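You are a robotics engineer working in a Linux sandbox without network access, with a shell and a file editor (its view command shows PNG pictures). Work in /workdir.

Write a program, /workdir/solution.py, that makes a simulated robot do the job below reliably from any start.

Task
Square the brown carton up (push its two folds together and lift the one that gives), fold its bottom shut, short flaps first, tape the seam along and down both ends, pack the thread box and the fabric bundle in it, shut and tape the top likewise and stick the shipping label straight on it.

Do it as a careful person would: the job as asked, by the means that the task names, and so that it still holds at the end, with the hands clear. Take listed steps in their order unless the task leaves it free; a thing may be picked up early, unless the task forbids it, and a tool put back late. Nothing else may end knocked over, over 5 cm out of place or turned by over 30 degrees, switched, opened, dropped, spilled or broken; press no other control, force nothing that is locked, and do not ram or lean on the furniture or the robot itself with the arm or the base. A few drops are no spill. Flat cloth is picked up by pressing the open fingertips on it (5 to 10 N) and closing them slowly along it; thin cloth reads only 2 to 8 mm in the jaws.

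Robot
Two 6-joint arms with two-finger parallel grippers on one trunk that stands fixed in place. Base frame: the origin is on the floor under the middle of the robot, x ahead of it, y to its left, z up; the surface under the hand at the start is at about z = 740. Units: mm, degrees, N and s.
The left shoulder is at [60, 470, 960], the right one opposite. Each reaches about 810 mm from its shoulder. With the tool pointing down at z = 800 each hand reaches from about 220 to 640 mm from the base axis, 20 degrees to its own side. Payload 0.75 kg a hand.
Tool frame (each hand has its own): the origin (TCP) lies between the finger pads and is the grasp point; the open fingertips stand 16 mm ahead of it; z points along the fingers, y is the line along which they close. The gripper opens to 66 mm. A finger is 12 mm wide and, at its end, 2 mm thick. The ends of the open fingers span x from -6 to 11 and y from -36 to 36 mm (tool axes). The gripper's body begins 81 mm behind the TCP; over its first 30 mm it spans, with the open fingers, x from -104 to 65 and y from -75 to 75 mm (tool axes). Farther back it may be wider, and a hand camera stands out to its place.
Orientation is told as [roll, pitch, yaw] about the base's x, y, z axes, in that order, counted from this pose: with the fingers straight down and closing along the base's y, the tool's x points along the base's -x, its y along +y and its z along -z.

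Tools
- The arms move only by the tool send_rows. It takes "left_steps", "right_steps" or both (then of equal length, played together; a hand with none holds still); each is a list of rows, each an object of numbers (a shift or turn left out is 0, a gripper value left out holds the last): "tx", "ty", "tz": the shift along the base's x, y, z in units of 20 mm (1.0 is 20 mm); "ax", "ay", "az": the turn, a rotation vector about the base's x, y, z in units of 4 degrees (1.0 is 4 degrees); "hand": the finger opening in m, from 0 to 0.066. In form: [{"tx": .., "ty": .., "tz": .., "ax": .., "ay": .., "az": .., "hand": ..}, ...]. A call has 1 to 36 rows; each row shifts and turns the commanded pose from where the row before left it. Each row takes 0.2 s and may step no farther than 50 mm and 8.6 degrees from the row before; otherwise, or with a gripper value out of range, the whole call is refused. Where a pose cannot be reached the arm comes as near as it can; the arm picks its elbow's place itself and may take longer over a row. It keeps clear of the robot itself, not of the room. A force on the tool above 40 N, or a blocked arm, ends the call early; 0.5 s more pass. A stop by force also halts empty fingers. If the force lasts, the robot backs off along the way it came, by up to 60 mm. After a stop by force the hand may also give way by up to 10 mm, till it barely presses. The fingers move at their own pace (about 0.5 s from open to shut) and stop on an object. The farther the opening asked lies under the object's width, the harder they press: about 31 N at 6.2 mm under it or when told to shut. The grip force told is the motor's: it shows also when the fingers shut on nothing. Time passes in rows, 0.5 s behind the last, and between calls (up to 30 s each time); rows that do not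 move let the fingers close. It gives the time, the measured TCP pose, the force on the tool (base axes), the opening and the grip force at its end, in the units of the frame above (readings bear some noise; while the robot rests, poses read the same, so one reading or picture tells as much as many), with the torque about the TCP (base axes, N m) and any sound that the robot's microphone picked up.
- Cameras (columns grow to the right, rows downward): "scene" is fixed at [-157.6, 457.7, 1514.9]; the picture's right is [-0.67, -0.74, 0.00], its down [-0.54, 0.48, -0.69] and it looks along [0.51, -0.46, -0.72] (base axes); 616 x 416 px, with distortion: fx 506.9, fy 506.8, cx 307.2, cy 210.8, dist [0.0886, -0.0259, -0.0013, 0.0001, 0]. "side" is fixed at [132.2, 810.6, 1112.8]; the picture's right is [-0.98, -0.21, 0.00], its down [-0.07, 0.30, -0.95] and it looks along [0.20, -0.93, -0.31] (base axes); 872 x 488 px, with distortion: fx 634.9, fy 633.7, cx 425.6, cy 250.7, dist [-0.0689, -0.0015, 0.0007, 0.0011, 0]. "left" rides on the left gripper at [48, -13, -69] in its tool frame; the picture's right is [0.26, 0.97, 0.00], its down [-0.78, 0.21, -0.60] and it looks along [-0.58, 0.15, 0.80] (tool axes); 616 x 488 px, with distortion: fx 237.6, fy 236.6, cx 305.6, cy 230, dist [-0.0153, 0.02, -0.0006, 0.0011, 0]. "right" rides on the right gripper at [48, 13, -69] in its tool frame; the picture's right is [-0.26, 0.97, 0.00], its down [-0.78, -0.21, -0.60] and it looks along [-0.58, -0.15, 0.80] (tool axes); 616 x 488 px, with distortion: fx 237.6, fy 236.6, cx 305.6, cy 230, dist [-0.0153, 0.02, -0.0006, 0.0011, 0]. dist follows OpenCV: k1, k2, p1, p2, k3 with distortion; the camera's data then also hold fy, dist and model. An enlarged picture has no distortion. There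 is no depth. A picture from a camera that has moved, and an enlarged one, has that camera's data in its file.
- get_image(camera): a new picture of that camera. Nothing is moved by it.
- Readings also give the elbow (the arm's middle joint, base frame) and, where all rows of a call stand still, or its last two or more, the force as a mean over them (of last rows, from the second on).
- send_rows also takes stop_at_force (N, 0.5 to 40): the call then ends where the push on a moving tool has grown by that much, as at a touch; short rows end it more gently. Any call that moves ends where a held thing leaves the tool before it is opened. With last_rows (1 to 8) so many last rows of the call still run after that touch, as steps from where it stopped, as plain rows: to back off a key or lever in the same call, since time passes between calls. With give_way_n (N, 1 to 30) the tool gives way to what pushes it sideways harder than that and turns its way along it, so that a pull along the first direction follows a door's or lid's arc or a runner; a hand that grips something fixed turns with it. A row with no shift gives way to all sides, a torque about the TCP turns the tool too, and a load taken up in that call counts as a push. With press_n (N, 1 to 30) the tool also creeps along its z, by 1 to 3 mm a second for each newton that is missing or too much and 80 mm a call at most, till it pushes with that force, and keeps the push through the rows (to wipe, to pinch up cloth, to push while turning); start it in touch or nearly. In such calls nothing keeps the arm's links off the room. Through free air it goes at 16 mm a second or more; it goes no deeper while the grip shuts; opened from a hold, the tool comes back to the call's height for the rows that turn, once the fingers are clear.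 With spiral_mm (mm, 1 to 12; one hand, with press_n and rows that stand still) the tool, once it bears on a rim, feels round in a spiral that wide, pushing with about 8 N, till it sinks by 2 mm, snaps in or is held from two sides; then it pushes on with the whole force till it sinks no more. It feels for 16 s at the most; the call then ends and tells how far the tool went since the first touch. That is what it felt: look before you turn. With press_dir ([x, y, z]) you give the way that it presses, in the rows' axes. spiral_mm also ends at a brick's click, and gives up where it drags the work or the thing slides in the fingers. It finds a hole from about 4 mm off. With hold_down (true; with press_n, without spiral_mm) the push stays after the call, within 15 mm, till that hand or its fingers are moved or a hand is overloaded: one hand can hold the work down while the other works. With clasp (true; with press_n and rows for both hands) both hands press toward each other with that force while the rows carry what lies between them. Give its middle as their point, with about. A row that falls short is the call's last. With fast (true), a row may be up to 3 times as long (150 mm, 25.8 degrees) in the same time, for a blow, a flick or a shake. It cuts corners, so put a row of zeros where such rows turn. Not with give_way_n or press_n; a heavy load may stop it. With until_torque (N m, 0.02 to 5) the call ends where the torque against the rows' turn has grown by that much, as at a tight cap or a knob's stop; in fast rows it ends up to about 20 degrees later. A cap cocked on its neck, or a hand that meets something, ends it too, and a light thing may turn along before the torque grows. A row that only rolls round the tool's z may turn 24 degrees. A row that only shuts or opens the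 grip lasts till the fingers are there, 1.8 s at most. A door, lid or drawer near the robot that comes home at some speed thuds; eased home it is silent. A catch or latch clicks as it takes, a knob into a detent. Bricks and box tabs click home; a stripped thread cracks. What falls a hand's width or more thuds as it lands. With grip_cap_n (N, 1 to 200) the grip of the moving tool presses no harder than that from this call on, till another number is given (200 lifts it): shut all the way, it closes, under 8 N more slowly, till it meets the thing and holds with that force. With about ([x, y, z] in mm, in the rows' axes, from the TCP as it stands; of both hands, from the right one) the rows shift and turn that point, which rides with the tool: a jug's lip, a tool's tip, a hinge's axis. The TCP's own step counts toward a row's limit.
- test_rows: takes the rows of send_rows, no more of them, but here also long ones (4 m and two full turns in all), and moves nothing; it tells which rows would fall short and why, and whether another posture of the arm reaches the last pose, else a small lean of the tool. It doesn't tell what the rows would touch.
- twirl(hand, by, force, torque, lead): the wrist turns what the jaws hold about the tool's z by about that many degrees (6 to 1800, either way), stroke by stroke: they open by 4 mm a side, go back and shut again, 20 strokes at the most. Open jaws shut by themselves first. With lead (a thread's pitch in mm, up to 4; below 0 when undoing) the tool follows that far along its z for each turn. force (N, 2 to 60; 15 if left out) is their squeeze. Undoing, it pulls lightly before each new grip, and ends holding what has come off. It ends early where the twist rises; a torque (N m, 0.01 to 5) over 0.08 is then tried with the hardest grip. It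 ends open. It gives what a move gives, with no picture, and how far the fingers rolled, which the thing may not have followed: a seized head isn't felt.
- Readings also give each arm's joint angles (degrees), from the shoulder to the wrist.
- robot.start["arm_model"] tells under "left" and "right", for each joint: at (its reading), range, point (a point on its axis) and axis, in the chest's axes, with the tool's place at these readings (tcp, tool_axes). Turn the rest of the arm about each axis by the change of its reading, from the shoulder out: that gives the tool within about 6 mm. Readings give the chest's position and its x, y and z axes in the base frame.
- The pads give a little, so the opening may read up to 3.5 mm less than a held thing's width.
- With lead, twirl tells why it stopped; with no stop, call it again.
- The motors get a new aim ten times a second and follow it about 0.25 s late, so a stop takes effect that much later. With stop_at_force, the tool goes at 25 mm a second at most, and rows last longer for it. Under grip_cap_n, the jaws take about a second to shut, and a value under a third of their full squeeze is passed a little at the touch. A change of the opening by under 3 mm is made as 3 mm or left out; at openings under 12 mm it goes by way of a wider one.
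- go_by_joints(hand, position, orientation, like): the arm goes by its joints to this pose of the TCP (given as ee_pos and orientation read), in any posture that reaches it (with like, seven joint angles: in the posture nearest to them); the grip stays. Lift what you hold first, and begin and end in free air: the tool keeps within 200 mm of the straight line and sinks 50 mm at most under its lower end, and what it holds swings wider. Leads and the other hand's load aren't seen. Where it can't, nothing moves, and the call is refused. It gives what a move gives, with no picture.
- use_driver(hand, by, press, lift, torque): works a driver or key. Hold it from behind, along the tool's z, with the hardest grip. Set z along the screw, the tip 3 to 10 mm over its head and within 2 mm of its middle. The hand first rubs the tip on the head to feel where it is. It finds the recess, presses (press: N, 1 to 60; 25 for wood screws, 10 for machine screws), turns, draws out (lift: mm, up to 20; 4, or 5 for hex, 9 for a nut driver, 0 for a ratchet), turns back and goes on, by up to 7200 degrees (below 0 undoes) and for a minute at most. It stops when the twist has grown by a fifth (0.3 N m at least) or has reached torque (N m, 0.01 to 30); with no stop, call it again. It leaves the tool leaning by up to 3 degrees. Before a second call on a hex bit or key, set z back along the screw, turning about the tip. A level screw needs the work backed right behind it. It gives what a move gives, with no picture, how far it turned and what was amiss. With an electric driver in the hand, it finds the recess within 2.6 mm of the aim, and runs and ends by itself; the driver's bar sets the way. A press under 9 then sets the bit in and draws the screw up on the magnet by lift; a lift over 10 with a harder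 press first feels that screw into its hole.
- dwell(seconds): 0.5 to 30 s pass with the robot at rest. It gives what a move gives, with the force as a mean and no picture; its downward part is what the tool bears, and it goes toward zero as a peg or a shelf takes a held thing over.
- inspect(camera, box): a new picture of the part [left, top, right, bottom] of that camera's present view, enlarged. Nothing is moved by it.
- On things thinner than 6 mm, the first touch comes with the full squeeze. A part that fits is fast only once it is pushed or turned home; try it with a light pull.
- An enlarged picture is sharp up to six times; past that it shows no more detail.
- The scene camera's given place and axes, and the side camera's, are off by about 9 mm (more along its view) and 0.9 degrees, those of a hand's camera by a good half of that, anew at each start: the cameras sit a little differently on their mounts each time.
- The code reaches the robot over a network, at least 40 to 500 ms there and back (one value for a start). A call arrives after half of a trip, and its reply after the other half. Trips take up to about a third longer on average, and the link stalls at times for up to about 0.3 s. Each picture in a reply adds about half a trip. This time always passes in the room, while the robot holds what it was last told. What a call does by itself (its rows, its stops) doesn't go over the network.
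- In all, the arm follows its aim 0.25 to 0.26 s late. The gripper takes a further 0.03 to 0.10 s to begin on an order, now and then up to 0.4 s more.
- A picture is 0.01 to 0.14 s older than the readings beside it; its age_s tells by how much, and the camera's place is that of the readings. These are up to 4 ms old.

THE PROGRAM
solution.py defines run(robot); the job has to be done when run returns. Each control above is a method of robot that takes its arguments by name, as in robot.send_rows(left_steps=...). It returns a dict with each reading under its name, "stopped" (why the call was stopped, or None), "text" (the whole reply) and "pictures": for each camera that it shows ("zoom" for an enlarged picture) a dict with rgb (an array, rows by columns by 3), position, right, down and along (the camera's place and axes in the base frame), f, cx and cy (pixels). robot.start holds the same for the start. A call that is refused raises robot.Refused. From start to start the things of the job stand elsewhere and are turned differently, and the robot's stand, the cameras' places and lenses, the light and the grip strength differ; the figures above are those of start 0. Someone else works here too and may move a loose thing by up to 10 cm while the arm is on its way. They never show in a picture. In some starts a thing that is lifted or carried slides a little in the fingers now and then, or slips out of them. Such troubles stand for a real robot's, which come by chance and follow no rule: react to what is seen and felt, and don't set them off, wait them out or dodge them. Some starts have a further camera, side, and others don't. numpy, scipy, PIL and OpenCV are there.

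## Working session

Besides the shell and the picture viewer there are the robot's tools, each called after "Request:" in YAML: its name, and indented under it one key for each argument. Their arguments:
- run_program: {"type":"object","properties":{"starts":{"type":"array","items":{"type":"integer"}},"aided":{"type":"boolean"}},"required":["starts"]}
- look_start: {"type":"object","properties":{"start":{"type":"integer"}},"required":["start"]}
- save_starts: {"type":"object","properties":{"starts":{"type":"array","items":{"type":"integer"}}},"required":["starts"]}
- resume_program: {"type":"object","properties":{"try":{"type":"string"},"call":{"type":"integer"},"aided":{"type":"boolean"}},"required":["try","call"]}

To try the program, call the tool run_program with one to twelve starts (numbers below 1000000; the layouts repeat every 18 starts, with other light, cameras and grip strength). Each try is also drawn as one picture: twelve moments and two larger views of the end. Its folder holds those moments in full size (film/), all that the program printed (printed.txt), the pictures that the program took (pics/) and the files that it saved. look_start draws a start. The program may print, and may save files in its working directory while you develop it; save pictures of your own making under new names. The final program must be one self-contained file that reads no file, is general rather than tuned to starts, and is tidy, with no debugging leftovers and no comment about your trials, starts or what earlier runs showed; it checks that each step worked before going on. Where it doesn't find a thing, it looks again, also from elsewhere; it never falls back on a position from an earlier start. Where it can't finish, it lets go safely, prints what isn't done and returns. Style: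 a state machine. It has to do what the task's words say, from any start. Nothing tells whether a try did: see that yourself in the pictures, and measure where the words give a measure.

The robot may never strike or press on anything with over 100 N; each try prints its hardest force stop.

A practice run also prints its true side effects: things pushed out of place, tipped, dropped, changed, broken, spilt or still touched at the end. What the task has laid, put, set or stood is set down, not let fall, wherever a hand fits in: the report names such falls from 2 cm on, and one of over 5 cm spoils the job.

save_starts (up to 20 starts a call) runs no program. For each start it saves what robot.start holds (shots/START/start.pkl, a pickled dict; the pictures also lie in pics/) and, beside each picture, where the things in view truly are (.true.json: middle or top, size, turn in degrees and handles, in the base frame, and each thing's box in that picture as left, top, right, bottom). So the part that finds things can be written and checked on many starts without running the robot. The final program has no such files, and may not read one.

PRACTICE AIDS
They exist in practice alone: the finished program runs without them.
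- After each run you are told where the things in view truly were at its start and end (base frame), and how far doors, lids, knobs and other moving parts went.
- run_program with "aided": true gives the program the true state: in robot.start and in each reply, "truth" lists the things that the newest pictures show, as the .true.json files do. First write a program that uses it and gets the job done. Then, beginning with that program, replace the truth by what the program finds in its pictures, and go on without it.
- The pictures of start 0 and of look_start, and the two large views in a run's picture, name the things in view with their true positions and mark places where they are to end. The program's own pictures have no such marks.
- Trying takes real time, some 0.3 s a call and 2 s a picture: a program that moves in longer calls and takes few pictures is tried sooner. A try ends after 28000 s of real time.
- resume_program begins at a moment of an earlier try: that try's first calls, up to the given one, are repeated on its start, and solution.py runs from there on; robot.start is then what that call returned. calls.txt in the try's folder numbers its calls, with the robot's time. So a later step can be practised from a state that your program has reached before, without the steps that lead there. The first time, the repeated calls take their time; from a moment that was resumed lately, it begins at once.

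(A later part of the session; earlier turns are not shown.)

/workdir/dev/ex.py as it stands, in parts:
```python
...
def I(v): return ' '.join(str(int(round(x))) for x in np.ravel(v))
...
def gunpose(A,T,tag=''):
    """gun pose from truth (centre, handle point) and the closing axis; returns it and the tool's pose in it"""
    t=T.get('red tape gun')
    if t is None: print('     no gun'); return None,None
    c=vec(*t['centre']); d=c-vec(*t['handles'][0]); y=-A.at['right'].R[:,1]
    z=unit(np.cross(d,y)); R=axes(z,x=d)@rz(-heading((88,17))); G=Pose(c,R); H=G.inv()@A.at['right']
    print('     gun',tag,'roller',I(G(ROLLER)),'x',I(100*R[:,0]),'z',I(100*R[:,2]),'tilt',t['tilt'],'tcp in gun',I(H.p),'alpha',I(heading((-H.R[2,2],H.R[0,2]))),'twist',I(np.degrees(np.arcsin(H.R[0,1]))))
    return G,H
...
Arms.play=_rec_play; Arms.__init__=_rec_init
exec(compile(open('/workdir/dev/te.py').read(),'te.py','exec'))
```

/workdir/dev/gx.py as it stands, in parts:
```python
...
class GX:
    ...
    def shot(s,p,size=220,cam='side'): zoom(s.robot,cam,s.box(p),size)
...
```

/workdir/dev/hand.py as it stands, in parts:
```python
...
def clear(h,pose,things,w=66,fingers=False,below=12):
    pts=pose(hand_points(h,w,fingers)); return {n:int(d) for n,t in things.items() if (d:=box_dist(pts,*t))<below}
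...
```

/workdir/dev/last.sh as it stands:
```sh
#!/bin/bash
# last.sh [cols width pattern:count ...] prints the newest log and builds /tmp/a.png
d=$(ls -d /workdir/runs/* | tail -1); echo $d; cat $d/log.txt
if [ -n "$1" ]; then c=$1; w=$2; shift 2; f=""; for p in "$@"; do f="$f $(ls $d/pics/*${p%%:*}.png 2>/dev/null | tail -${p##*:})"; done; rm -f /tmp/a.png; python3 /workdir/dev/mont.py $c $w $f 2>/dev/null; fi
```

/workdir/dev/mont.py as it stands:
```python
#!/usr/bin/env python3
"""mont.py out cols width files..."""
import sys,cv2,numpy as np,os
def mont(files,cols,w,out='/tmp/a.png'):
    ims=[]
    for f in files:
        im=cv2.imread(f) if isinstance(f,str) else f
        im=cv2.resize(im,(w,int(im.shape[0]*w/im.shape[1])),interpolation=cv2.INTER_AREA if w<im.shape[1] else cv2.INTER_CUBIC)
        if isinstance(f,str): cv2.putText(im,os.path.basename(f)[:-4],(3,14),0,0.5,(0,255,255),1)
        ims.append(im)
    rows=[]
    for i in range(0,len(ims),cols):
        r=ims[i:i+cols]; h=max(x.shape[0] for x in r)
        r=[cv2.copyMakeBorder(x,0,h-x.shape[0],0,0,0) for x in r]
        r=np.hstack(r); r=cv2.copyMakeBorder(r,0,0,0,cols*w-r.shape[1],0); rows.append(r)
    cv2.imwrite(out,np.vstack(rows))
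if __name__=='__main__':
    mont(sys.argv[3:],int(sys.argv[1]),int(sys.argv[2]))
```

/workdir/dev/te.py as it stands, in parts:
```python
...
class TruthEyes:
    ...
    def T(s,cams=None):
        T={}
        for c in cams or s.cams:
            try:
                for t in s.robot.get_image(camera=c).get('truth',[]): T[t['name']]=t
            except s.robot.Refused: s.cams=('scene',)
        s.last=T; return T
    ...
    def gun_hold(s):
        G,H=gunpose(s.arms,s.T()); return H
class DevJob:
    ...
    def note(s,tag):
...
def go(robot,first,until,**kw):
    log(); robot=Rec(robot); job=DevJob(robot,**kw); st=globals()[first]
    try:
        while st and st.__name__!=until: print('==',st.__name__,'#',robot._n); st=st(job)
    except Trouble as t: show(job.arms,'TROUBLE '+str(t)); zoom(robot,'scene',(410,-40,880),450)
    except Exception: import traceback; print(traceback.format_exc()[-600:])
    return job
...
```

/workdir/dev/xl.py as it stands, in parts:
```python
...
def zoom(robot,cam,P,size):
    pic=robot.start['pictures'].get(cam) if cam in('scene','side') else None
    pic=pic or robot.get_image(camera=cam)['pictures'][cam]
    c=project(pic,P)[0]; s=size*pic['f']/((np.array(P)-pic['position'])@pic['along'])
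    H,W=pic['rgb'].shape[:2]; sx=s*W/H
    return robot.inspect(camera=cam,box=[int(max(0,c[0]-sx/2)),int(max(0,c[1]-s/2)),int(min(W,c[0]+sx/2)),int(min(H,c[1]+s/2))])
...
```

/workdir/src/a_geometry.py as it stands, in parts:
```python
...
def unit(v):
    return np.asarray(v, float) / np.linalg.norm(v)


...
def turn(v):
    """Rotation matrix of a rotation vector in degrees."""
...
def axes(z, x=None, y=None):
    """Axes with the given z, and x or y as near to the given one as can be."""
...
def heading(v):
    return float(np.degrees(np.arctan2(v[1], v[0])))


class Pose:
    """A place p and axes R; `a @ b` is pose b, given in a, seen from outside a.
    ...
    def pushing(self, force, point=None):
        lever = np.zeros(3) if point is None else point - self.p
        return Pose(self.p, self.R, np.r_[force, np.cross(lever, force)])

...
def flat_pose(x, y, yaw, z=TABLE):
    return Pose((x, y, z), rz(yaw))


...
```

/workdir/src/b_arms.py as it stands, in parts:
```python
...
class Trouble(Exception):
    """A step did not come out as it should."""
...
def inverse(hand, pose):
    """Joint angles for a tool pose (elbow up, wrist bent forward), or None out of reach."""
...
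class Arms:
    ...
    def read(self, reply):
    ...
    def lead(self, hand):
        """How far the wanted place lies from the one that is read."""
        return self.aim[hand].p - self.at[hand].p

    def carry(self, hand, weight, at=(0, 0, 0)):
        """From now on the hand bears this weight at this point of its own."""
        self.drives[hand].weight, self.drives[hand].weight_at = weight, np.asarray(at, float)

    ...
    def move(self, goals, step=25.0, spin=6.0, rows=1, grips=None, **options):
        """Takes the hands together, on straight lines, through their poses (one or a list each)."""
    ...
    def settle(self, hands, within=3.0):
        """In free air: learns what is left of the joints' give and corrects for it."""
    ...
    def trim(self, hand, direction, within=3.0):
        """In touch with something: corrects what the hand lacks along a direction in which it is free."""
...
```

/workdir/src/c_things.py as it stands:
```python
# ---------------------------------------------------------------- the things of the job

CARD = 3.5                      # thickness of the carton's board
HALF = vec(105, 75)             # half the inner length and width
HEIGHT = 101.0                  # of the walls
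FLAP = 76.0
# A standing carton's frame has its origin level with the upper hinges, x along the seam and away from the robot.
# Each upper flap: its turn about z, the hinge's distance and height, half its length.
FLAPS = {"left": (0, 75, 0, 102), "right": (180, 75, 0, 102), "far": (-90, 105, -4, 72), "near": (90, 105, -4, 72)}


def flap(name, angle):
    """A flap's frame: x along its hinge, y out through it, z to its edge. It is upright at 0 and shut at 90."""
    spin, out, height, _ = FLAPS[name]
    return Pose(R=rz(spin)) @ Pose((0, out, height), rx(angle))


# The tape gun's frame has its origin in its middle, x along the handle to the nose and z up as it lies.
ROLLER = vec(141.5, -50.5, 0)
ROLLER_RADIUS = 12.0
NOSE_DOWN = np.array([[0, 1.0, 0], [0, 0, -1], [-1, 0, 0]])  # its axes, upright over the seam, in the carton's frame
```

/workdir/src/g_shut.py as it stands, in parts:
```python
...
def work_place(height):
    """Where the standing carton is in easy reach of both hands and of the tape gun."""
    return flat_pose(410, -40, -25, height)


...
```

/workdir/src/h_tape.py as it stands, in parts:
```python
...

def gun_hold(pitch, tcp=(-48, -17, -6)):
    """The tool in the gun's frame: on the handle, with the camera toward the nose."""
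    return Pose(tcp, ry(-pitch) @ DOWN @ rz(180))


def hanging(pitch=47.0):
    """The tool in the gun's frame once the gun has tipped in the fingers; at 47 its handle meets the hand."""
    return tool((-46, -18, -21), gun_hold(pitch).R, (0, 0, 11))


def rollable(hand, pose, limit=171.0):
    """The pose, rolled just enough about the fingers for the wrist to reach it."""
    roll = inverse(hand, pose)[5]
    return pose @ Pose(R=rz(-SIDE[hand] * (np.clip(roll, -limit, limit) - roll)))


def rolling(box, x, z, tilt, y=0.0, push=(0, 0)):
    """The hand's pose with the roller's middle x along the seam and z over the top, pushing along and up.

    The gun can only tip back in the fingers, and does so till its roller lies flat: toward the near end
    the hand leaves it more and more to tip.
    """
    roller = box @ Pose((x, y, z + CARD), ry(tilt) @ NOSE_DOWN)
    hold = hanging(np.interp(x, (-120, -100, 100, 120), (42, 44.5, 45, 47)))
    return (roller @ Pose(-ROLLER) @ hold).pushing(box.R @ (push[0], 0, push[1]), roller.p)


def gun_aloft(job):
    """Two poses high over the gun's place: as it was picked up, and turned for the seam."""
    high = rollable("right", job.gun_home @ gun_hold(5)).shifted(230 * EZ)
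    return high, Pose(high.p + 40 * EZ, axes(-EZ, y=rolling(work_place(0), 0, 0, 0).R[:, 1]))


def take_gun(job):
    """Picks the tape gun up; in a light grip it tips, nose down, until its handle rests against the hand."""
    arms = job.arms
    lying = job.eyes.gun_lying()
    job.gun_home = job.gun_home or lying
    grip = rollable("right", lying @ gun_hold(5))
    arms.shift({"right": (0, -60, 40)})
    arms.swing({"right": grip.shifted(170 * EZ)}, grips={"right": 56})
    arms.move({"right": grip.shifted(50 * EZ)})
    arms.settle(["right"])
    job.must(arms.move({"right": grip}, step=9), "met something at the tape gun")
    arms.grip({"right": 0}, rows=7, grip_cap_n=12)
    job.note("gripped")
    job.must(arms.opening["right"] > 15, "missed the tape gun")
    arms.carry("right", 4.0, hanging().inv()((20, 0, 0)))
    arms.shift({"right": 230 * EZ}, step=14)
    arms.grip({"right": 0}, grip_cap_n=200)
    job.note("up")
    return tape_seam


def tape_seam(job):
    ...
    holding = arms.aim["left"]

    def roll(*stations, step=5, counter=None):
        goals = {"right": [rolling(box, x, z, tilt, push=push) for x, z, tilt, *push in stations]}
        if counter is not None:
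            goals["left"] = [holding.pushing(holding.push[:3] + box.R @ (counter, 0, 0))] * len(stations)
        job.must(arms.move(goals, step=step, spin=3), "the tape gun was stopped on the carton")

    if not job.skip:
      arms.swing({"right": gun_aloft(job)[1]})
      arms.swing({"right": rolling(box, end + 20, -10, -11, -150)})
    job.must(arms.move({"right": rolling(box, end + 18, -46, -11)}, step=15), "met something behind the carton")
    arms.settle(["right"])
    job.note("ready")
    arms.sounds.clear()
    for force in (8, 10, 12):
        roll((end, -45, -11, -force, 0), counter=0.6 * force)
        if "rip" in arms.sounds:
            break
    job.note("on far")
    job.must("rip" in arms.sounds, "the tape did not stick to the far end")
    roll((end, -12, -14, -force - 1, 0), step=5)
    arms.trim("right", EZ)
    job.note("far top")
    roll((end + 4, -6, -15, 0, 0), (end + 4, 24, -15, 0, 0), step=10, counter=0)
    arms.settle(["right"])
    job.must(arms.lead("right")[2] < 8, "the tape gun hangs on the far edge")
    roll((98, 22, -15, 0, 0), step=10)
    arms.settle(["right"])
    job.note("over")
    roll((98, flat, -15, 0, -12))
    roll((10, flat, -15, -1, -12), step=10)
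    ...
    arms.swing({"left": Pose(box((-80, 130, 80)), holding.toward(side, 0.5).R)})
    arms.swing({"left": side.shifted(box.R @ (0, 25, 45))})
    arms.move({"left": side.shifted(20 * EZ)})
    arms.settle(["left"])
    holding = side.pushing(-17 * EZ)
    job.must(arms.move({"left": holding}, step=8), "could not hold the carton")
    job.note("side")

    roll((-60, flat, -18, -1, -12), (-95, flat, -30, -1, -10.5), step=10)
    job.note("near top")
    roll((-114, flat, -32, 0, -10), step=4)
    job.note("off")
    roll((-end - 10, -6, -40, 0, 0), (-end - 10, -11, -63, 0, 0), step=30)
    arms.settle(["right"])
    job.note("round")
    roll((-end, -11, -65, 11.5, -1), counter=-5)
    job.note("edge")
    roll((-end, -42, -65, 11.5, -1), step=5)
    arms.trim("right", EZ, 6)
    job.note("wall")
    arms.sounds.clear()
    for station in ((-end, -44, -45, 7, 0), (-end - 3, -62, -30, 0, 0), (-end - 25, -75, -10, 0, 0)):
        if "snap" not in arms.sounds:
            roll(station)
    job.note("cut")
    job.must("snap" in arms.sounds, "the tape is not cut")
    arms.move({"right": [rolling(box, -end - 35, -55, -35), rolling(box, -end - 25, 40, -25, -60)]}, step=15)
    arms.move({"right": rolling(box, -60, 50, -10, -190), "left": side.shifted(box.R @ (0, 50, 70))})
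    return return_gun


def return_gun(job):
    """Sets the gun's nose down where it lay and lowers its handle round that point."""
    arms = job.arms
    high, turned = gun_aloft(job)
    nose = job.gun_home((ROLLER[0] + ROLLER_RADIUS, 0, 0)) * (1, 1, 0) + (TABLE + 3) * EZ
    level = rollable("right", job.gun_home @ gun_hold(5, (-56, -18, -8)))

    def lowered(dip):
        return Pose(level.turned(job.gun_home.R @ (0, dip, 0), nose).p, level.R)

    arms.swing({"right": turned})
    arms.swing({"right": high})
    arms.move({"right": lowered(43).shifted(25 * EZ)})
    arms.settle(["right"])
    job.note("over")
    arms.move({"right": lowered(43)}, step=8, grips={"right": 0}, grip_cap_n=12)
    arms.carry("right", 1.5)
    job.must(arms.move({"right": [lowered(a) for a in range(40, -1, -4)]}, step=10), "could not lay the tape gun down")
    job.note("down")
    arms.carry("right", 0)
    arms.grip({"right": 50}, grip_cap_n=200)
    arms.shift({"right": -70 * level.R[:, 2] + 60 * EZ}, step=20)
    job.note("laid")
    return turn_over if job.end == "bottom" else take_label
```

Request:
resume_program:
  try: "059_start0"
  call: 308
  aided: true

```text
start 0: the program ran to its end; ended at 577 s after 44 calls; force stops 0; side effects: none; picture: runs/064_start0/film.png
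truly, at the start (base frame, mm): brown carton middle [345.0, 10.0, 742.0], turned -90.0 degrees; thread box middle [261.0, 295.0, 762.0], turned -78.0 degrees; brown carton inside top [300.0, 10.0, 818.0], turned -90.0 degrees; fabric bundle middle [465.0, -490.0, 759.0], turned 2.0 degrees; shipping label middle [485.0, 275.0, 815.0], turned -90.0 degrees; label feeder middle [511.0, 275.0, 777.0], turned -90.0 degrees; brown carton back wall middle [345.0, -140.0, 751.0], turned to 178.0 degrees (shut 90.0, open 0.0); brown carton back bottom flap middle [256.0, -140.0, 751.0], turned to 0.0 degrees (shut 90.0, open 0.0); brown carton back top flap middle [434.0, -140.0, 751.0], turned to 0.0 degrees (shut 90.0, open 0.0); brown carton left top flap middle [430.0, 40.0, 748.0], turned to 0.0 degrees (shut 90.0, open 0.0); brown carton front bottom flap middle [256.0, 10.0, 742.0], turned to 0.0 degrees (shut 90.0, open 0.0); brown carton left wall middle [345.0, 40.0, 748.0], turned to 2.0 degrees (shut 90.0, open 0.0); brown carton front top flap middle [434.0, 10.0, 742.0], turned to 0.0 degrees (shut 90.0, open 0.0); brown carton left bottom flap middle [260.0, 40.0, 748.0], turned to 0.0 degrees (shut 90.0, open 0.0); red tape gun middle [374.0, -366.0, 769.0], turned 10.0 degrees; leaflet middle [704.0, -65.0, 873.0], turned -90.0 degrees
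truly, at the end (base frame, mm): brown carton middle [389.0, -101.0, 792.0], turned 158.0 degrees; thread box middle [395.0, -72.0, 769.0], turned -21.0 degrees; fabric bundle middle [430.0, 11.0, 766.0], turned -23.0 degrees; shipping label middle [485.0, 275.0, 815.0], turned -90.0 degrees; brown carton back top flap middle [427.0, 8.0, 843.0], turned to 90.3 degrees (shut 90.0, open 0.0); brown carton back wall middle [442.0, 43.0, 792.0], turned to 92.2 degrees (shut 90.0, open 0.0); red tape gun middle [374.0, -366.0, 769.0], turned 9.0 degrees; brown carton right top flap middle [352.0, -2.0, 839.0], turned to 90.0 degrees (shut 90.0, open 0.0); brown carton left top flap middle [478.0, -56.0, 839.0], turned to 90.0 degrees (shut 90.0, open 0.0); brown carton front top flap middle [403.0, -66.0, 843.0], turned to 90.3 degrees (shut 90.0, open 0.0); brown carton back bottom flap middle [427.0, 8.0, 742.0], turned to 90.0 degrees (shut 90.0, open 0.0); brown carton left wall middle [514.0, -69.0, 792.0], turned to 87.8 degrees (shut 90.0, open 0.0); brown carton right wall middle [316.0, 11.0, 792.0], turned to 87.8 degrees (shut 90.0, open 0.0); long border strip middle [365.0, -570.0, 750.0], turned -1.0 degrees; brown carton right bottom flap middle [352.0, -2.0, 745.0], turned to 89.7 degrees (shut 90.0, open 0.0); brown carton left bottom flap middle [478.0, -56.0, 745.0], turned to 89.7 degrees (shut 90.0, open 0.0)
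truly, parts that move: brown carton back wall turns from 90 (shut) to 0 (open) degrees: 178 at the start, 92.1 to 178 on the way, 92.2 at the end; brown carton back bottom flap turns from 90 (shut) to 0 (open) degrees: 0 at the start, 0 to 90.1 on the way, 90 at the end; brown carton back top flap turns from 90 (shut) to 0 (open) degrees: 0 at the start, 0 to 90.3 on the way, 90.3 at the end; brown carton left top flap turns from 90 (shut) to 0 (open) degrees: 0 at the start, 0 to 90 on the way, 90 at the end; brown carton front bottom flap turns from 90 (shut) to 0 (open) degrees: 0 at the start, 0 to 0 on the way, 0 at the end; brown carton left wall turns from 90 (shut) to 0 (open) degrees: 2 at the start, 2 to 87.9 on the way, 87.8 at the end; brown carton front top flap turns from 90 (shut) to 0 (open) degrees: 0 at the start, 0 to 90.3 on the way, 90.3 at the end; brown carton left bottom flap turns from 90 (shut) to 0 (open) degrees: 0 at the start, 0 to 89.7 on the way, 89.7 at the end
```

```bash
cd /workdir; dev/last.sh 2 640 zoom:2 | grep -v '^   T  ' | cut -c1-160
```

```text
/workdir/runs/064_start0
aim restored 0.3
== tape_seam # 0
   T carton 416 -29 842 yaw -22 tilt 0 far=90 left=90 near=90 right=90 wall 88
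ready#4 | l tip 360 -23 845 lead 2 4 4 F 1 1 18 g66 | r tip 549 -57 984 lead 1 0 2 F 0 0 0 g22
  !! 5 ['heardrip']
on far#5 | l tip 367 -19 845 lead -4 -1 4 F 2 -3 16 g66 | r tip 524 -45 979 lead 9 -5 8 F 22 11 -3 g23
  !! 6 ['heardrip']
  !! 7 ['heardrip']
far top#7 | l tip 367 -18 845 lead -5 -1 4 F 1 -3 18 g66 | r tip 515 -41 1020 lead 9 -5 0 F 5 -4 -13 g23
     gun  roller 523 -80 835 x 26 -14 -96 z -37 -93 3 tilt 87 tcp in gun -54 -17 -15 alpha 46 twist -6
       roller in H 119 -6 -11
over#12 | l tip 360 -22 845 lead 2 2 5 F 1 -2 20 g66 | r tip 502 -38 1054 lead -1 1 0 F 15 13 -1 g22
  !! 13 ['heardrip']
  !! 14 ['heardrip, rip']
mid#14 | l tip 360 -21 845 lead 2 2 5 F 2 -2 19 g66 | r tip 418 -7 1044 lead 1 3 0 F 10 10 9 g22
     gun  roller 427 -40 856 x 25 -10 -96 z -36 -93 0 tilt 89 tcp in gun -56 -18 -15 alpha 46 twist 0
       roller in H 15 -6 10
side#20 | l tip 436 23 850 lead 0 0 -4 F -9 8 25 g66 | r tip 416 -8 1044 lead 3 4 0 F 5 6 5 g22
  !! 21 ['heardrip, rip']
near top#21 | l tip 436 22 850 lead 0 1 -4 F -4 4 27 g66 | r tip 275 50 1028 lead 2 3 6 F 1 -2 6 g22
  !! 22 ['heardrip']
off#22 | l tip 436 22 850 lead 0 1 -4 F -4 4 27 g66 | r tip 254 59 1025 lead 0 3 6 F 1 1 8 g22
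     gun  roller 323 7 856 x 54 -20 -81 z -36 -93 -1 tilt 89 tcp in gun -55 -19 -15 alpha 45 twist -3
       roller in H -99 -2 10
round#25 | l tip 437 22 850 lead 0 1 -4 F -3 3 27 g66 | r tip 163 100 948 lead 2 -1 0 F 1 -16 -1 g22
     gun  roller 296 24 835 x 83 -30 -46 z -35 -94 -1 tilt 91 tcp in gun -56 -21 -15 alpha 44 twist 0
       roller in H -130 4 -11
edge#27 | l tip 429 19 849 lead 7 4 -3 F -6 4 26 g66 | r tip 187 90 944 lead -16 6 -1 F -6 5 0 g24
     gun  roller 277 -26 817 x 65 -54 -54 z -59 -80 9 tilt 94 tcp in gun -56 -19 -14 alpha 29 twist 10
       roller in H -129 -50 -29
wall#29 | l tip 429 19 849 lead 8 4 -3 F -5 4 26 g66 | r tip 189 89 914 lead -18 6 -2 F -6 4 0 g24
     gun  roller 277 -29 788 x 64 -55 -54 z -60 -79 10 tilt 94 tcp in gun -55 -19 -14 alpha 28 twist 10
       roller in H -128 -52 -58
  !! 31 ['heardsnap']
cut#31 | l tip 428 19 849 lead 8 4 -3 F -4 2 27 g66 | r tip 228 74 953 lead -14 4 2 F -3 17 -9 g24
== return_gun # 33
over#36 | l tip 457 70 918 lead -2 -1 -2 F 4 -3 -5 g66 | r tip 389 -380 907 lead 2 -1 1 F -12 -2 -5 g22
down#38 | l tip 457 70 920 lead -2 -1 -4 F 4 -3 -3 g66 | r tip 325 -391 744 lead -2 -2 1 F 5 0 7 g22
laid#40 | l tip 458 70 921 lead -2 -1 -5 F 6 -3 -3 g66 | r tip 315 -392 870 lead 2 -3 4 F 0 -1 -8 g50
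```

View /tmp/a.png

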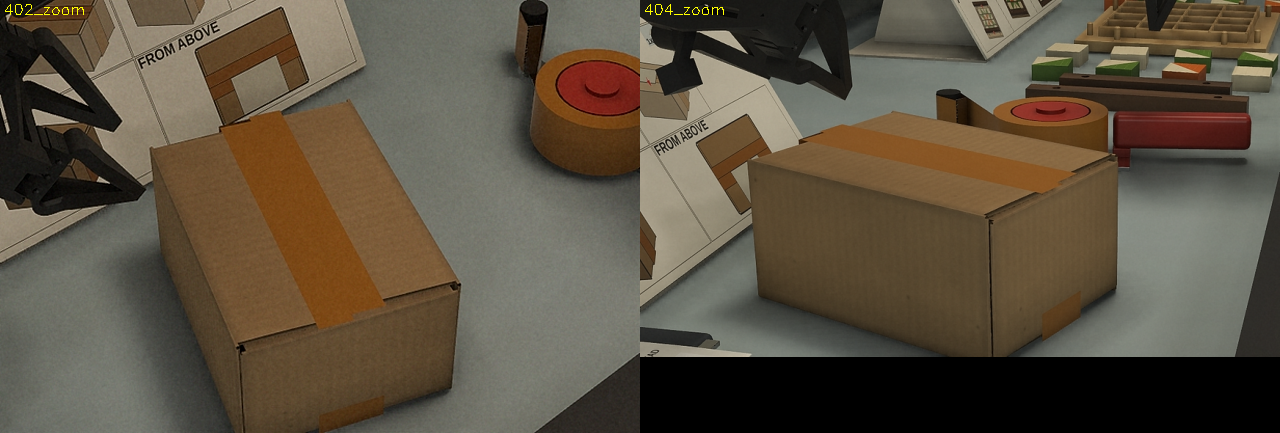

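```bash
cd /workdir
cat >> dev/gx.py <<'EOF'
def full(g,tag):
    t=g.job.eyes.T(('side',)).get('red tape gun'); A=g.A
    c=vec(*t['centre']); d=unit(c-vec(*t['handles'][0])); z0=unit(np.cross(d,-A.at['right'].R[:,1]))
    zs=[turn(d*a)@z0 for a in np.arange(-25,25,.2)]; z=min(zs,key=lambda z:abs(z[2]-cos(t['tilt'])))
    W=Pose(c,axes(z,x=d)@rz(-heading((88,17)))); G=g.box.inv()@W; H=W.inv()@A.at['right']; T=g.box.inv()@A.at['right']
    print(f'{tag}#{g.robot._n} roller',I(G(ROLLER)-(0,0,CARD)),'psi',I(heading((-G.R[2,0],-G.R[0,0]))),'delta',I(heading(G.R[:,2])+90),'rollz',I(np.degrees(np.arcsin(G.R[2,2]))),'| alpha',I(heading((-H.R[2,2],H.R[0,2]))),'tooly in gun',I(100*H.R[:,1]),'tcp',I(H.p),'| tcp y',I(T.p[1]),'tooly',I(100*T.R[:,1]),'lead',I(g.box.R.T@A.lead('right')),'g',A.opening['right'],A.sounds); A.sounds.clear()
EOF
cat > solution.py <<'EOF'
exec(open('/workdir/dev/gx.py').read())
def run(robot):
    g=GX(robot); A=g.A; end=120.5
    full(g,'start')
    A.move({'right':rolling(g.box,-end,-11,-65)},rows=3); full(g,'0')
    for f in (3,5,6.5,8,9.5,11):
        A.move({'right':rolling(g.box,-end,-11,-65,push=(f,0))},rows=3); full(g,str(f))
        if f in (5,8,11): g.shot((-150,0,20),260); g.robot.get_image(camera='right')
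EOF
```

```text
(no output)
```

Request:
resume_program:
  try: "064_start0"
  call: 333
  aided: true

```text
start 0: the program ran to its end; ended at 556 s after 26 calls; force stops 0; side effects: mo carton back top is still touched; mo gun is still touched; mo gun does not stay where it was left; picture: runs/065_start0/film.png
truly, at the start (base frame, mm): brown carton middle [345.0, 10.0, 742.0], turned -90.0 degrees; thread box middle [261.0, 295.0, 762.0], turned -78.0 degrees; brown carton inside top [300.0, 10.0, 818.0], turned -90.0 degrees; fabric bundle middle [465.0, -490.0, 759.0], turned 2.0 degrees; shipping label middle [485.0, 275.0, 815.0], turned -90.0 degrees; label feeder middle [511.0, 275.0, 777.0], turned -90.0 degrees; brown carton back wall middle [345.0, -140.0, 751.0], turned to 178.0 degrees (shut 90.0, open 0.0); brown carton back bottom flap middle [256.0, -140.0, 751.0], turned to 0.0 degrees (shut 90.0, open 0.0); brown carton back top flap middle [434.0, -140.0, 751.0], turned to 0.0 degrees (shut 90.0, open 0.0); brown carton left top flap middle [430.0, 40.0, 748.0], turned to 0.0 degrees (shut 90.0, open 0.0); brown carton front bottom flap middle [256.0, 10.0, 742.0], turned to 0.0 degrees (shut 90.0, open 0.0); brown carton left wall middle [345.0, 40.0, 748.0], turned to 2.0 degrees (shut 90.0, open 0.0); brown carton front top flap middle [434.0, 10.0, 742.0], turned to 0.0 degrees (shut 90.0, open 0.0); brown carton left bottom flap middle [260.0, 40.0, 748.0], turned to 0.0 degrees (shut 90.0, open 0.0); red tape gun middle [374.0, -366.0, 769.0], turned 10.0 degrees; leaflet middle [704.0, -65.0, 873.0], turned -90.0 degrees
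truly, at the end (base frame, mm): brown carton middle [389.0, -101.0, 792.0], turned 158.0 degrees; shipping label middle [485.0, 275.0, 815.0], turned -90.0 degrees; brown carton back top flap middle [428.0, 8.0, 843.0], turned to 90.3 degrees (shut 90.0, open 0.0); brown carton back wall middle [442.0, 43.0, 792.0], turned to 92.2 degrees (shut 90.0, open 0.0); red tape gun middle [210.0, 41.0, 933.0], turned -30.0 degrees; brown carton right top flap middle [352.0, -2.0, 839.0], turned to 90.0 degrees (shut 90.0, open 0.0); brown carton left top flap middle [479.0, -56.0, 839.0], turned to 90.0 degrees (shut 90.0, open 0.0); brown carton front top flap middle [403.0, -66.0, 843.0], turned to 90.3 degrees (shut 90.0, open 0.0); brown carton back bottom flap middle [427.0, 8.0, 742.0], turned to 90.0 degrees (shut 90.0, open 0.0); brown carton left wall middle [514.0, -69.0, 792.0], turned to 87.8 degrees (shut 90.0, open 0.0); brown carton right wall middle [317.0, 11.0, 792.0], turned to 87.8 degrees (shut 90.0, open 0.0); brown carton right bottom flap middle [352.0, -2.0, 745.0], turned to 89.7 degrees (shut 90.0, open 0.0); brown carton left bottom flap middle [479.0, -56.0, 745.0], turned to 89.7 degrees (shut 90.0, open 0.0); label feeder middle [511.0, 275.0, 777.0], turned -90.0 degrees; leaflet middle [704.0, -65.0, 873.0], turned -90.0 degrees
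truly, parts that move: brown carton back wall turns from 90 (shut) to 0 (open) degrees: 178 at the start, 92.1 to 178 on the way, 92.2 at the end; brown carton back bottom flap turns from 90 (shut) to 0 (open) degrees: 0 at the start, 0 to 90.1 on the way, 90 at the end; brown carton back top flap turns from 90 (shut) to 0 (open) degrees: 0 at the start, 0 to 90.3 on the way, 90.3 at the end; brown carton left top flap turns from 90 (shut) to 0 (open) degrees: 0 at the start, 0 to 90 on the way, 90 at the end; brown carton front bottom flap turns from 90 (shut) to 0 (open) degrees: 0 at the start, 0 to 0 on the way, 0 at the end; brown carton left wall turns from 90 (shut) to 0 (open) degrees: 2 at the start, 2 to 87.9 on the way, 87.8 at the end; brown carton front top flap turns from 90 (shut) to 0 (open) degrees: 0 at the start, 0 to 90.3 on the way, 90.3 at the end; brown carton left bottom flap turns from 90 (shut) to 0 (open) degrees: 0 at the start, 0 to 89.7 on the way, 89.7 at the end
```

```bash
cd /workdir; dev/last.sh 3 430 zoom:3 right:3 | grep -v '!!' | cut -c1-220
```

```text
/workdir/runs/065_start0
aim restored 0.2
   T carton 416 -29 842 yaw -22 tilt 0 far=90 left=90 near=90 right=90 wall 88
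start#3 roller -135 6 -18 psi -60 delta 1 rollz -3 | alpha 44 tooly in gun 5 -100 4 tcp -56 -21 -15 | tcp y 11 tooly -46 0 -89 lead 2 0 0 g 21.8 []
0#5 roller -122 8 -18 psi -62 delta 1 rollz -3 | alpha 44 tooly in gun 5 -100 4 tcp -57 -21 -15 | tcp y 14 tooly -43 0 -90 lead 0 -1 -1 g 21.8 []
3#7 roller -123 6 -20 psi -61 delta 0 rollz -4 | alpha 43 tooly in gun 7 -100 6 tcp -56 -21 -15 | tcp y 13 tooly -42 0 -91 lead -2 -1 -1 g 21.8 []
5#9 roller -123 3 -25 psi -60 delta -2 rollz -5 | alpha 43 tooly in gun 11 -99 9 tcp -57 -22 -15 | tcp y 13 tooly -41 0 -91 lead -5 0 -1 g 22.1 ['rip']
6.5#14 roller -124 -2 -25 psi -59 delta -4 rollz -5 | alpha 41 tooly in gun 11 -99 10 tcp -56 -22 -15 | tcp y 13 tooly -41 1 -91 lead -5 0 0 g 22.3 []
8#16 roller -123 -3 -25 psi -59 delta -5 rollz -6 | alpha 41 tooly in gun 11 -99 12 tcp -56 -21 -15 | tcp y 13 tooly -41 1 -91 lead -6 0 -1 g 22.6 []
9.5#21 roller -124 -9 -29 psi -58 delta -9 rollz -7 | alpha 39 tooly in gun 14 -98 16 tcp -56 -22 -14 | tcp y 12 tooly -40 1 -91 lead -9 1 0 g 22.8 []
11#23 roller -125 -16 -32 psi -57 delta -13 rollz -8 | alpha 37 tooly in gun 16 -97 20 tcp -55 -21 -14 | tcp y 12 tooly -40 2 -92 lead -13 1 -1 g 23.5 []
```

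View /tmp/a.png

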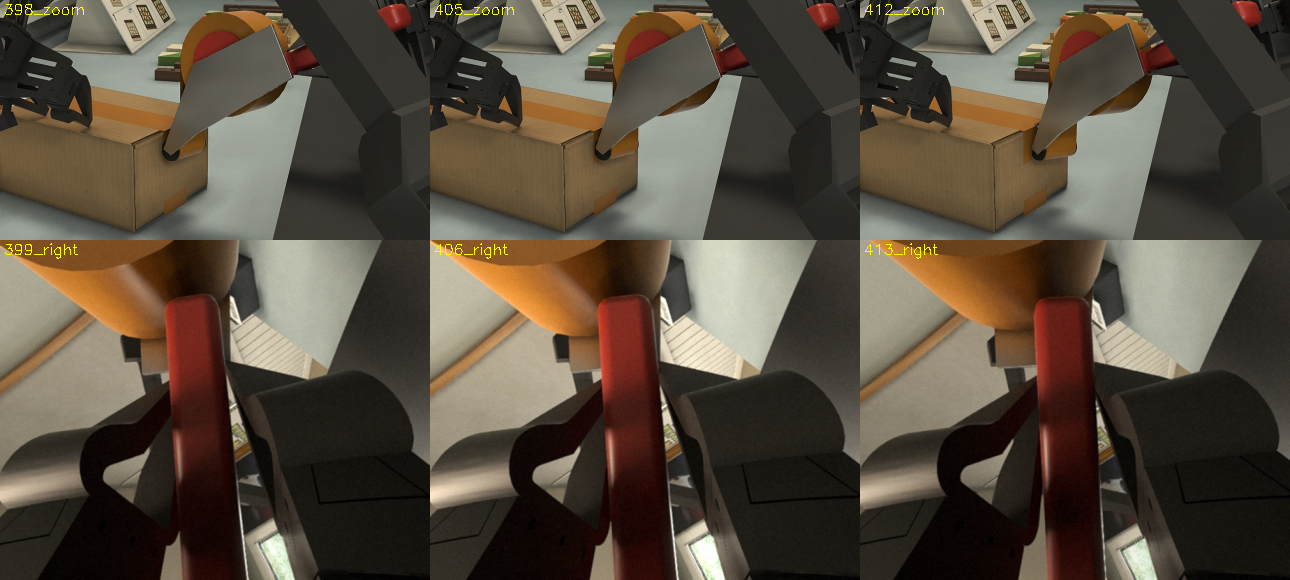

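```bash
cd /workdir
python3 - <<'EOF'
s=open('src/h_tape.py').read()
old=s[s.index('def rolling'):s.index('def gun_aloft')]
new='''def rolling(box, x, z, tilt, y=0.0, push=(0, 0)):
    """The hand's pose with the roller's middle x along the seam and z over the top, pushing along and up.

    The gun can only tip back in the fingers, and does so till its roller lies flat: toward the near end
    the hand leaves it more and more to tip. Under load it also twists about the fingers.
    """
    gun = box @ Pose((x, y, z + CARD), ry(tilt) @ NOSE_DOWN) @ Pose(-ROLLER)
    hand = gun @ hanging(np.interp(x, (-120, -100, 100, 120), (43, 45, 45, 47)))
    force = box.R @ (push[0], 0, push[1])
    load = hand.pushing(force, gun(ROLLER)).push + hand.pushing(GUN_WEIGHT * EZ, gun(GUN_BALANCE)).push
    twist = np.clip(0.012 * load[3:] @ hand.R[:, 2], -9, 9)
    return (hand @ Pose(R=rz(twist))).pushing(force, gun(ROLLER))


'''
s=s.replace(old,new).replace('arms.carry("right", 4.0, hanging().inv()((20, 0, 0)))','arms.carry("right", GUN_WEIGHT, hanging().inv()(GUN_BALANCE))')
old=s[s.index('    arms.sounds.clear()\n    for force in (8'):s.index('    arms.trim("right", EZ)\n')]
new='''    force = stick(end, -48, -13, "far")
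    job.note("on far")
    roll((end, -12, -15, force, 0), step=5)
'''
s=s.replace(old,new).replace('rolling(box, end + 18, -46, -11)','rolling(box, end + 14, -48, -13)')
s=s.replace('''    if not job.skip:
''','''    def stick(x, z, tilt, name):
        """Presses on an end, harder and harder till the tape is heard; gives the push to go on with."""
        arms.sounds.clear()
        for push in -np.sign(x) * vec(5, 6.5, 8, 9.5):
            roll((x, z, tilt, push, 0), counter=-0.6 * push)
            if "rip" in arms.sounds:
                return push - 1.5 * np.sign(x)
        raise Trouble("the tape did not stick to the %s end" % name)

    if not job.skip:
''')
old=s[s.index('    roll((-60, flat, -18'):s.index('        if "snap" not in arms.sounds')]
new='''    roll((-60, flat, -18, -1, -12), (-103, flat, -26, -1, -11), step=8)
    job.note("off")
    roll((-106, flat, -30, 0, 0), (-end - 10, 6, -45, 0, 0), (-end - 10, -13, -63, 0, 0), step=30)
    arms.settle(["right"])
    job.note("round")
    force = stick(-end, -13, -65, "near")
    job.note("edge")
    roll((-end, -50, -65, force, 0), step=5)
    arms.trim("right", EZ, 5)
    job.note("wall")
    arms.sounds.clear()
    for station in ((-end, -50, -35, 4, 0), (-end, -56, -22, 3, 0), (-end - 25, -75, -10, 0, 0)):
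'''
s=s.replace(old,new)
open('src/h_tape.py','w').write(s)
s=open('src/c_things.py').read()
s=s.replace('ROLLER_RADIUS = 12.0\n','ROLLER_RADIUS = 12.0\nGUN_WEIGHT, GUN_BALANCE = 4.0, vec(20, 0, 0)\n')
open('src/c_things.py','w').write(s)
EOF
cat > /tmp/t1.py <<'EOF'
import glob
for f in sorted(glob.glob('/workdir/src/*.py')): exec(compile(open(f).read(),f,'exec'))
np.set_printoptions(precision=1,suppress=True,linewidth=170)
box=work_place(842)
for a in ((-120.5,-11,-65,0,(0,0)),(-120.5,-11,-65,0,(5,0)),(120.5,-45,-13,0,(-6,0)),(-100,12,-26,0,(0,-11))):
    gun = box @ Pose((a[0], 0, a[1] + CARD), ry(a[2]) @ NOSE_DOWN) @ Pose(-ROLLER)
    P=rolling(box,*a); print(a,100*(gun.inv()@P).R[:,1],inverse('right',P))
EOF
python3 /tmp/t1.py
cat > solution.py <<'EOF'
exec(open('/workdir/dev/ex.py').read())
def run(robot):
    job=go(robot,'tape_seam','take_label',look=('on far','off','edge','wall'),end='top',skip=True,gun_home=flat_pose(374,-366,10,769))
    zoom(job.robot,'scene',(410,-40,830),300); zoom(job.robot,'side',(410,-40,830),250)
EOF
```

```text
(-120.5, -11, -65, 0, (0, 0)) [  3.8 -99.9   3.6] [ 98.9  37.8  83.7 -83.3  68.   43.6]
(-120.5, -11, -65, 0, (5, 0)) [ 10.3 -99.    9.6] [ 98.9  37.8  83.7 -83.3  68.   38.5]
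(120.5, -45, -13, 0, (-6, 0)) [-10.7 -98.8 -11.4] [ 38.1  23.3  80.4  17.   33.7 -33.6]
(-100, 12, -26, 0, (0, -11)) [ -4.9 -99.8  -4.9] [ 76.4  12.8  89.7 -42.6  41.   28.1]
```

Request:
resume_program:
  try: "059_start0"
  call: 308
  aided: true

```text
start 0: the program ran to its end; ended at 575 s after 39 calls; force stops 0; side effects: none; picture: runs/066_start0/film.png
truly, at the start (base frame, mm): brown carton middle [345.0, 10.0, 742.0], turned -90.0 degrees; thread box middle [261.0, 295.0, 762.0], turned -78.0 degrees; brown carton inside top [300.0, 10.0, 818.0], turned -90.0 degrees; fabric bundle middle [465.0, -490.0, 759.0], turned 2.0 degrees; shipping label middle [485.0, 275.0, 815.0], turned -90.0 degrees; label feeder middle [511.0, 275.0, 777.0], turned -90.0 degrees; brown carton back wall middle [345.0, -140.0, 751.0], turned to 178.0 degrees (shut 90.0, open 0.0); brown carton back bottom flap middle [256.0, -140.0, 751.0], turned to 0.0 degrees (shut 90.0, open 0.0); brown carton back top flap middle [434.0, -140.0, 751.0], turned to 0.0 degrees (shut 90.0, open 0.0); brown carton left top flap middle [430.0, 40.0, 748.0], turned to 0.0 degrees (shut 90.0, open 0.0); brown carton front bottom flap middle [256.0, 10.0, 742.0], turned to 0.0 degrees (shut 90.0, open 0.0); brown carton left wall middle [345.0, 40.0, 748.0], turned to 2.0 degrees (shut 90.0, open 0.0); brown carton front top flap middle [434.0, 10.0, 742.0], turned to 0.0 degrees (shut 90.0, open 0.0); brown carton left bottom flap middle [260.0, 40.0, 748.0], turned to 0.0 degrees (shut 90.0, open 0.0); red tape gun middle [374.0, -366.0, 769.0], turned 10.0 degrees; leaflet middle [704.0, -65.0, 873.0], turned -90.0 degrees
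truly, at the end (base frame, mm): brown carton middle [389.0, -101.0, 792.0], turned 158.0 degrees; shipping label middle [485.0, 275.0, 815.0], turned -90.0 degrees; brown carton back top flap middle [428.0, 8.0, 843.0], turned to 90.3 degrees (shut 90.0, open 0.0); brown carton back wall middle [442.0, 43.0, 792.0], turned to 92.2 degrees (shut 90.0, open 0.0); red tape gun middle [376.0, -366.0, 769.0], turned 9.0 degrees; brown carton right top flap middle [352.0, -2.0, 839.0], turned to 90.0 degrees (shut 90.0, open 0.0); brown carton left top flap middle [479.0, -56.0, 839.0], turned to 90.0 degrees (shut 90.0, open 0.0); brown carton front top flap middle [403.0, -66.0, 843.0], turned to 90.2 degrees (shut 90.0, open 0.0); brown carton back bottom flap middle [428.0, 8.0, 742.0], turned to 90.0 degrees (shut 90.0, open 0.0); brown carton left wall middle [514.0, -69.0, 792.0], turned to 87.8 degrees (shut 90.0, open 0.0); brown carton right wall middle [317.0, 11.0, 792.0], turned to 87.8 degrees (shut 90.0, open 0.0); long border strip middle [365.0, -570.0, 750.0], turned -1.0 degrees; brown carton right bottom flap middle [352.0, -2.0, 745.0], turned to 89.7 degrees (shut 90.0, open 0.0); brown carton left bottom flap middle [479.0, -56.0, 745.0], turned to 89.7 degrees (shut 90.0, open 0.0); label feeder middle [511.0, 275.0, 777.0], turned -90.0 degrees; short border strip middle [365.0, -630.0, 750.0], turned -1.0 degrees
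truly, parts that move: brown carton back wall turns from 90 (shut) to 0 (open) degrees: 178 at the start, 92.1 to 178 on the way, 92.2 at the end; brown carton back bottom flap turns from 90 (shut) to 0 (open) degrees: 0 at the start, 0 to 90.1 on the way, 90 at the end; brown carton back top flap turns from 90 (shut) to 0 (open) degrees: 0 at the start, 0 to 90.3 on the way, 90.3 at the end; brown carton left top flap turns from 90 (shut) to 0 (open) degrees: 0 at the start, 0 to 90 on the way, 90 at the end; brown carton front bottom flap turns from 90 (shut) to 0 (open) degrees: 0 at the start, 0 to 0 on the way, 0 at the end; brown carton left wall turns from 90 (shut) to 0 (open) degrees: 2 at the start, 2 to 87.9 on the way, 87.8 at the end; brown carton front top flap turns from 90 (shut) to 0 (open) degrees: 0 at the start, 0 to 90.3 on the way, 90.2 at the end; brown carton left bottom flap turns from 90 (shut) to 0 (open) degrees: 0 at the start, 0 to 89.7 on the way, 89.7 at the end
```

```bash
cd /workdir; dev/last.sh 2 640 zoom:2 | grep -v '^   T  ' | cut -c1-160
```

```text
/workdir/runs/066_start0
aim restored 0.3
== tape_seam # 0
   T carton 416 -29 842 yaw -22 tilt 0 far=90 left=90 near=90 right=90 wall 88
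ready#3 | l tip 360 -23 845 lead 2 4 4 F 0 -1 17 g66 | r tip 541 -53 982 lead -1 0 3 F 18 12 -3 g22
  !! 4 ['heardrip']
on far#4 | l tip 365 -20 845 lead -3 0 4 F 3 -9 18 g66 | r tip 526 -46 982 lead 1 -2 2 F 22 8 -4 g23
     gun  roller 526 -76 796 x 21 -11 -97 z -45 -89 1 tilt 88 tcp in gun -55 -18 -15 alpha 45 twist -5
       roller in H 120 -2 -50
  !! 6 ['heardrip']
far top#7 | l tip 365 -19 845 lead -3 0 4 F 0 -3 18 g66 | r tip 519 -45 1019 lead 2 -1 0 F 6 -4 -13 g23
over#10 | l tip 360 -22 844 lead 2 2 5 F 2 -4 20 g66 | r tip 500 -36 1055 lead 0 -1 -1 F 17 12 -1 g22
  !! 11 ['heardrip']
  !! 12 ['heardrip, rip']
mid#12 | l tip 360 -22 844 lead 2 2 5 F 2 -3 20 g66 | r tip 417 -6 1044 lead 2 2 0 F 11 10 9 g22
side#17 | l tip 438 22 850 lead -1 1 -4 F 5 -3 26 g66 | r tip 415 -6 1044 lead 4 2 0 F 5 6 7 g22
  !! 18 ['heardrip, rip, rip']
off#18 | l tip 437 22 850 lead -1 1 -4 F -10 6 26 g66 | r tip 280 49 1035 lead 2 2 2 F 1 -6 7 g22
     gun  roller 323 5 856 x 42 -17 -89 z -42 -91 -2 tilt 89 tcp in gun -55 -20 -15 alpha 45 twist -5
       roller in H -98 -4 10
round#21 | l tip 438 22 850 lead -1 1 -4 F -6 5 25 g66 | r tip 167 99 946 lead -1 -1 0 F 1 -11 -1 g22
  !! 22 ['heardrip']
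edge#22 | l tip 434 20 850 lead 3 3 -4 F 8 -6 26 g66 | r tip 172 97 943 lead -1 -1 -3 F -6 6 0 g23
     gun  roller 289 -11 832 x 76 -46 -45 z -46 -88 11 tilt 90 tcp in gun -56 -19 -15 alpha 35 twist 7
       roller in H -124 -31 -14
wall#24 | l tip 432 20 849 lead 4 3 -4 F 5 -4 26 g66 | r tip 174 96 908 lead -3 0 -4 F -8 4 1 g24
     gun  roller 281 -26 799 x 73 -53 -44 z -52 -84 15 tilt 91 tcp in gun -57 -19 -16 alpha 31 twist 9
       roller in H -126 -48 -47
  !! 26 ['heardsnap']
cut#26 | l tip 432 20 849 lead 5 3 -3 F 4 -3 26 g66 | r tip 241 69 963 lead -1 -1 3 F -4 17 -8 g24
== return_gun # 28
over#31 | l tip 457 71 918 lead -1 -1 -2 F 3 -3 -6 g66 | r tip 390 -381 907 lead 1 0 1 F -12 -2 -4 g22
down#33 | l tip 457 70 920 lead -2 -1 -5 F 5 -3 -4 g66 | r tip 326 -391 745 lead -2 -2 0 F 5 0 7 g22
laid#35 | l tip 457 70 921 lead -2 -1 -5 F 6 -3 -4 g66 | r tip 316 -392 870 lead 1 -2 4 F 0 -1 -8 g50
```

View /tmp/a.png

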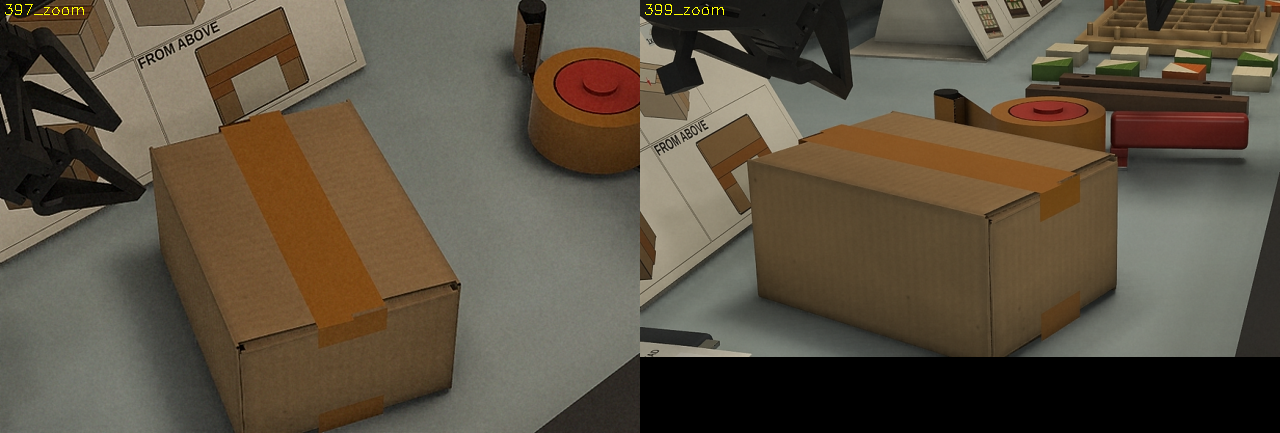

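```bash
cd /workdir
python3 - <<'EOF'
s=open('src/h_tape.py').read()
s=s.replace('tcp=(-48, -17, -6)','tcp=(-48, -17, 5)')
old=s[s.index('def hanging'):s.index('def rollable')]
s=s.replace(old,'')
old=s[s.index('def rolling'):s.index('def gun_aloft')]
new='''def rolling(hold, box, x, z, tilt, y=0.0, push=(0, 0)):
    """The hand's pose with the roller's middle x along the seam and z over the top, pushing along and up.

    Under load the gun twists a little about the fingers.
    """
    gun = box @ Pose((x, y, z + CARD), ry(tilt) @ NOSE_DOWN) @ Pose(-ROLLER)
    hand = gun @ hold
    force = box.R @ (push[0], 0, push[1])
    load = hand.pushing(force, gun(ROLLER)).push + hand.pushing(GUN_WEIGHT * EZ, gun(GUN_BALANCE)).push
    twist = np.clip(0.007 * load[3:] @ hand.R[:, 2], -6, 6)
    return (hand @ Pose(R=rz(twist))).pushing(force, gun(ROLLER))


'''
s=s.replace(old,new)
s=s.replace('rolling(box, ','rolling(job.gun_hold, box, ').replace('rolling(work_place(0)','rolling(job.gun_hold, work_place(0)')
s=s.replace('hanging().inv()(GUN_BALANCE)','gun_hold(52).inv()(GUN_BALANCE)')
s=s.replace('''    job.note("up")
''','''    job.note("up")
    job.gun_hold = job.eyes.gun_hold()
''')
s=s.replace('''    job.note("ready")
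''','''    job.note("ready")
    job.gun_hold = job.eyes.gun_hold()
''')
s=s.replace('''    roll((-106, flat, -30, 0, 0), (-end - 10''','''    roll((-106, flat, -30, 0, 0), step=30)
    job.gun_hold = job.eyes.gun_hold()
    roll((-end - 10''')
s=s.replace('''        arms.sounds.clear()
        for push in''','''        arms.sounds.clear()
        roll((x, z, tilt, 0, 0), step=4)
        for push in''')
s=s.replace('gun_hold(5, (-56, -18, -8))','gun_hold(5, (-54, -18, 3))')
open('src/h_tape.py','w').write(s)
s=open('dev/te.py').read()
s=s.replace('''        G,H=gunpose(s.arms,s.T()); return H''','''        G,H=gunpose(s.arms,s.T()); s.robot.get_image(camera='right'); return gun_hold(heading((-H.R[2,2],H.R[0,2])),(H.p[0],-18,H.p[2]))''')
open('dev/te.py','w').write(s)
EOF
cat > solution.py <<'EOF'
exec(open('/workdir/dev/ex.py').read())
def run(robot):
    job=go(robot,'take_gun','take_label',look=('gripped','on far','edge','wall'),end='top')
    zoom(job.robot,'scene',(410,-40,830),300); zoom(job.robot,'side',(410,-40,830),250)
EOF
```

```text
(no output)
```

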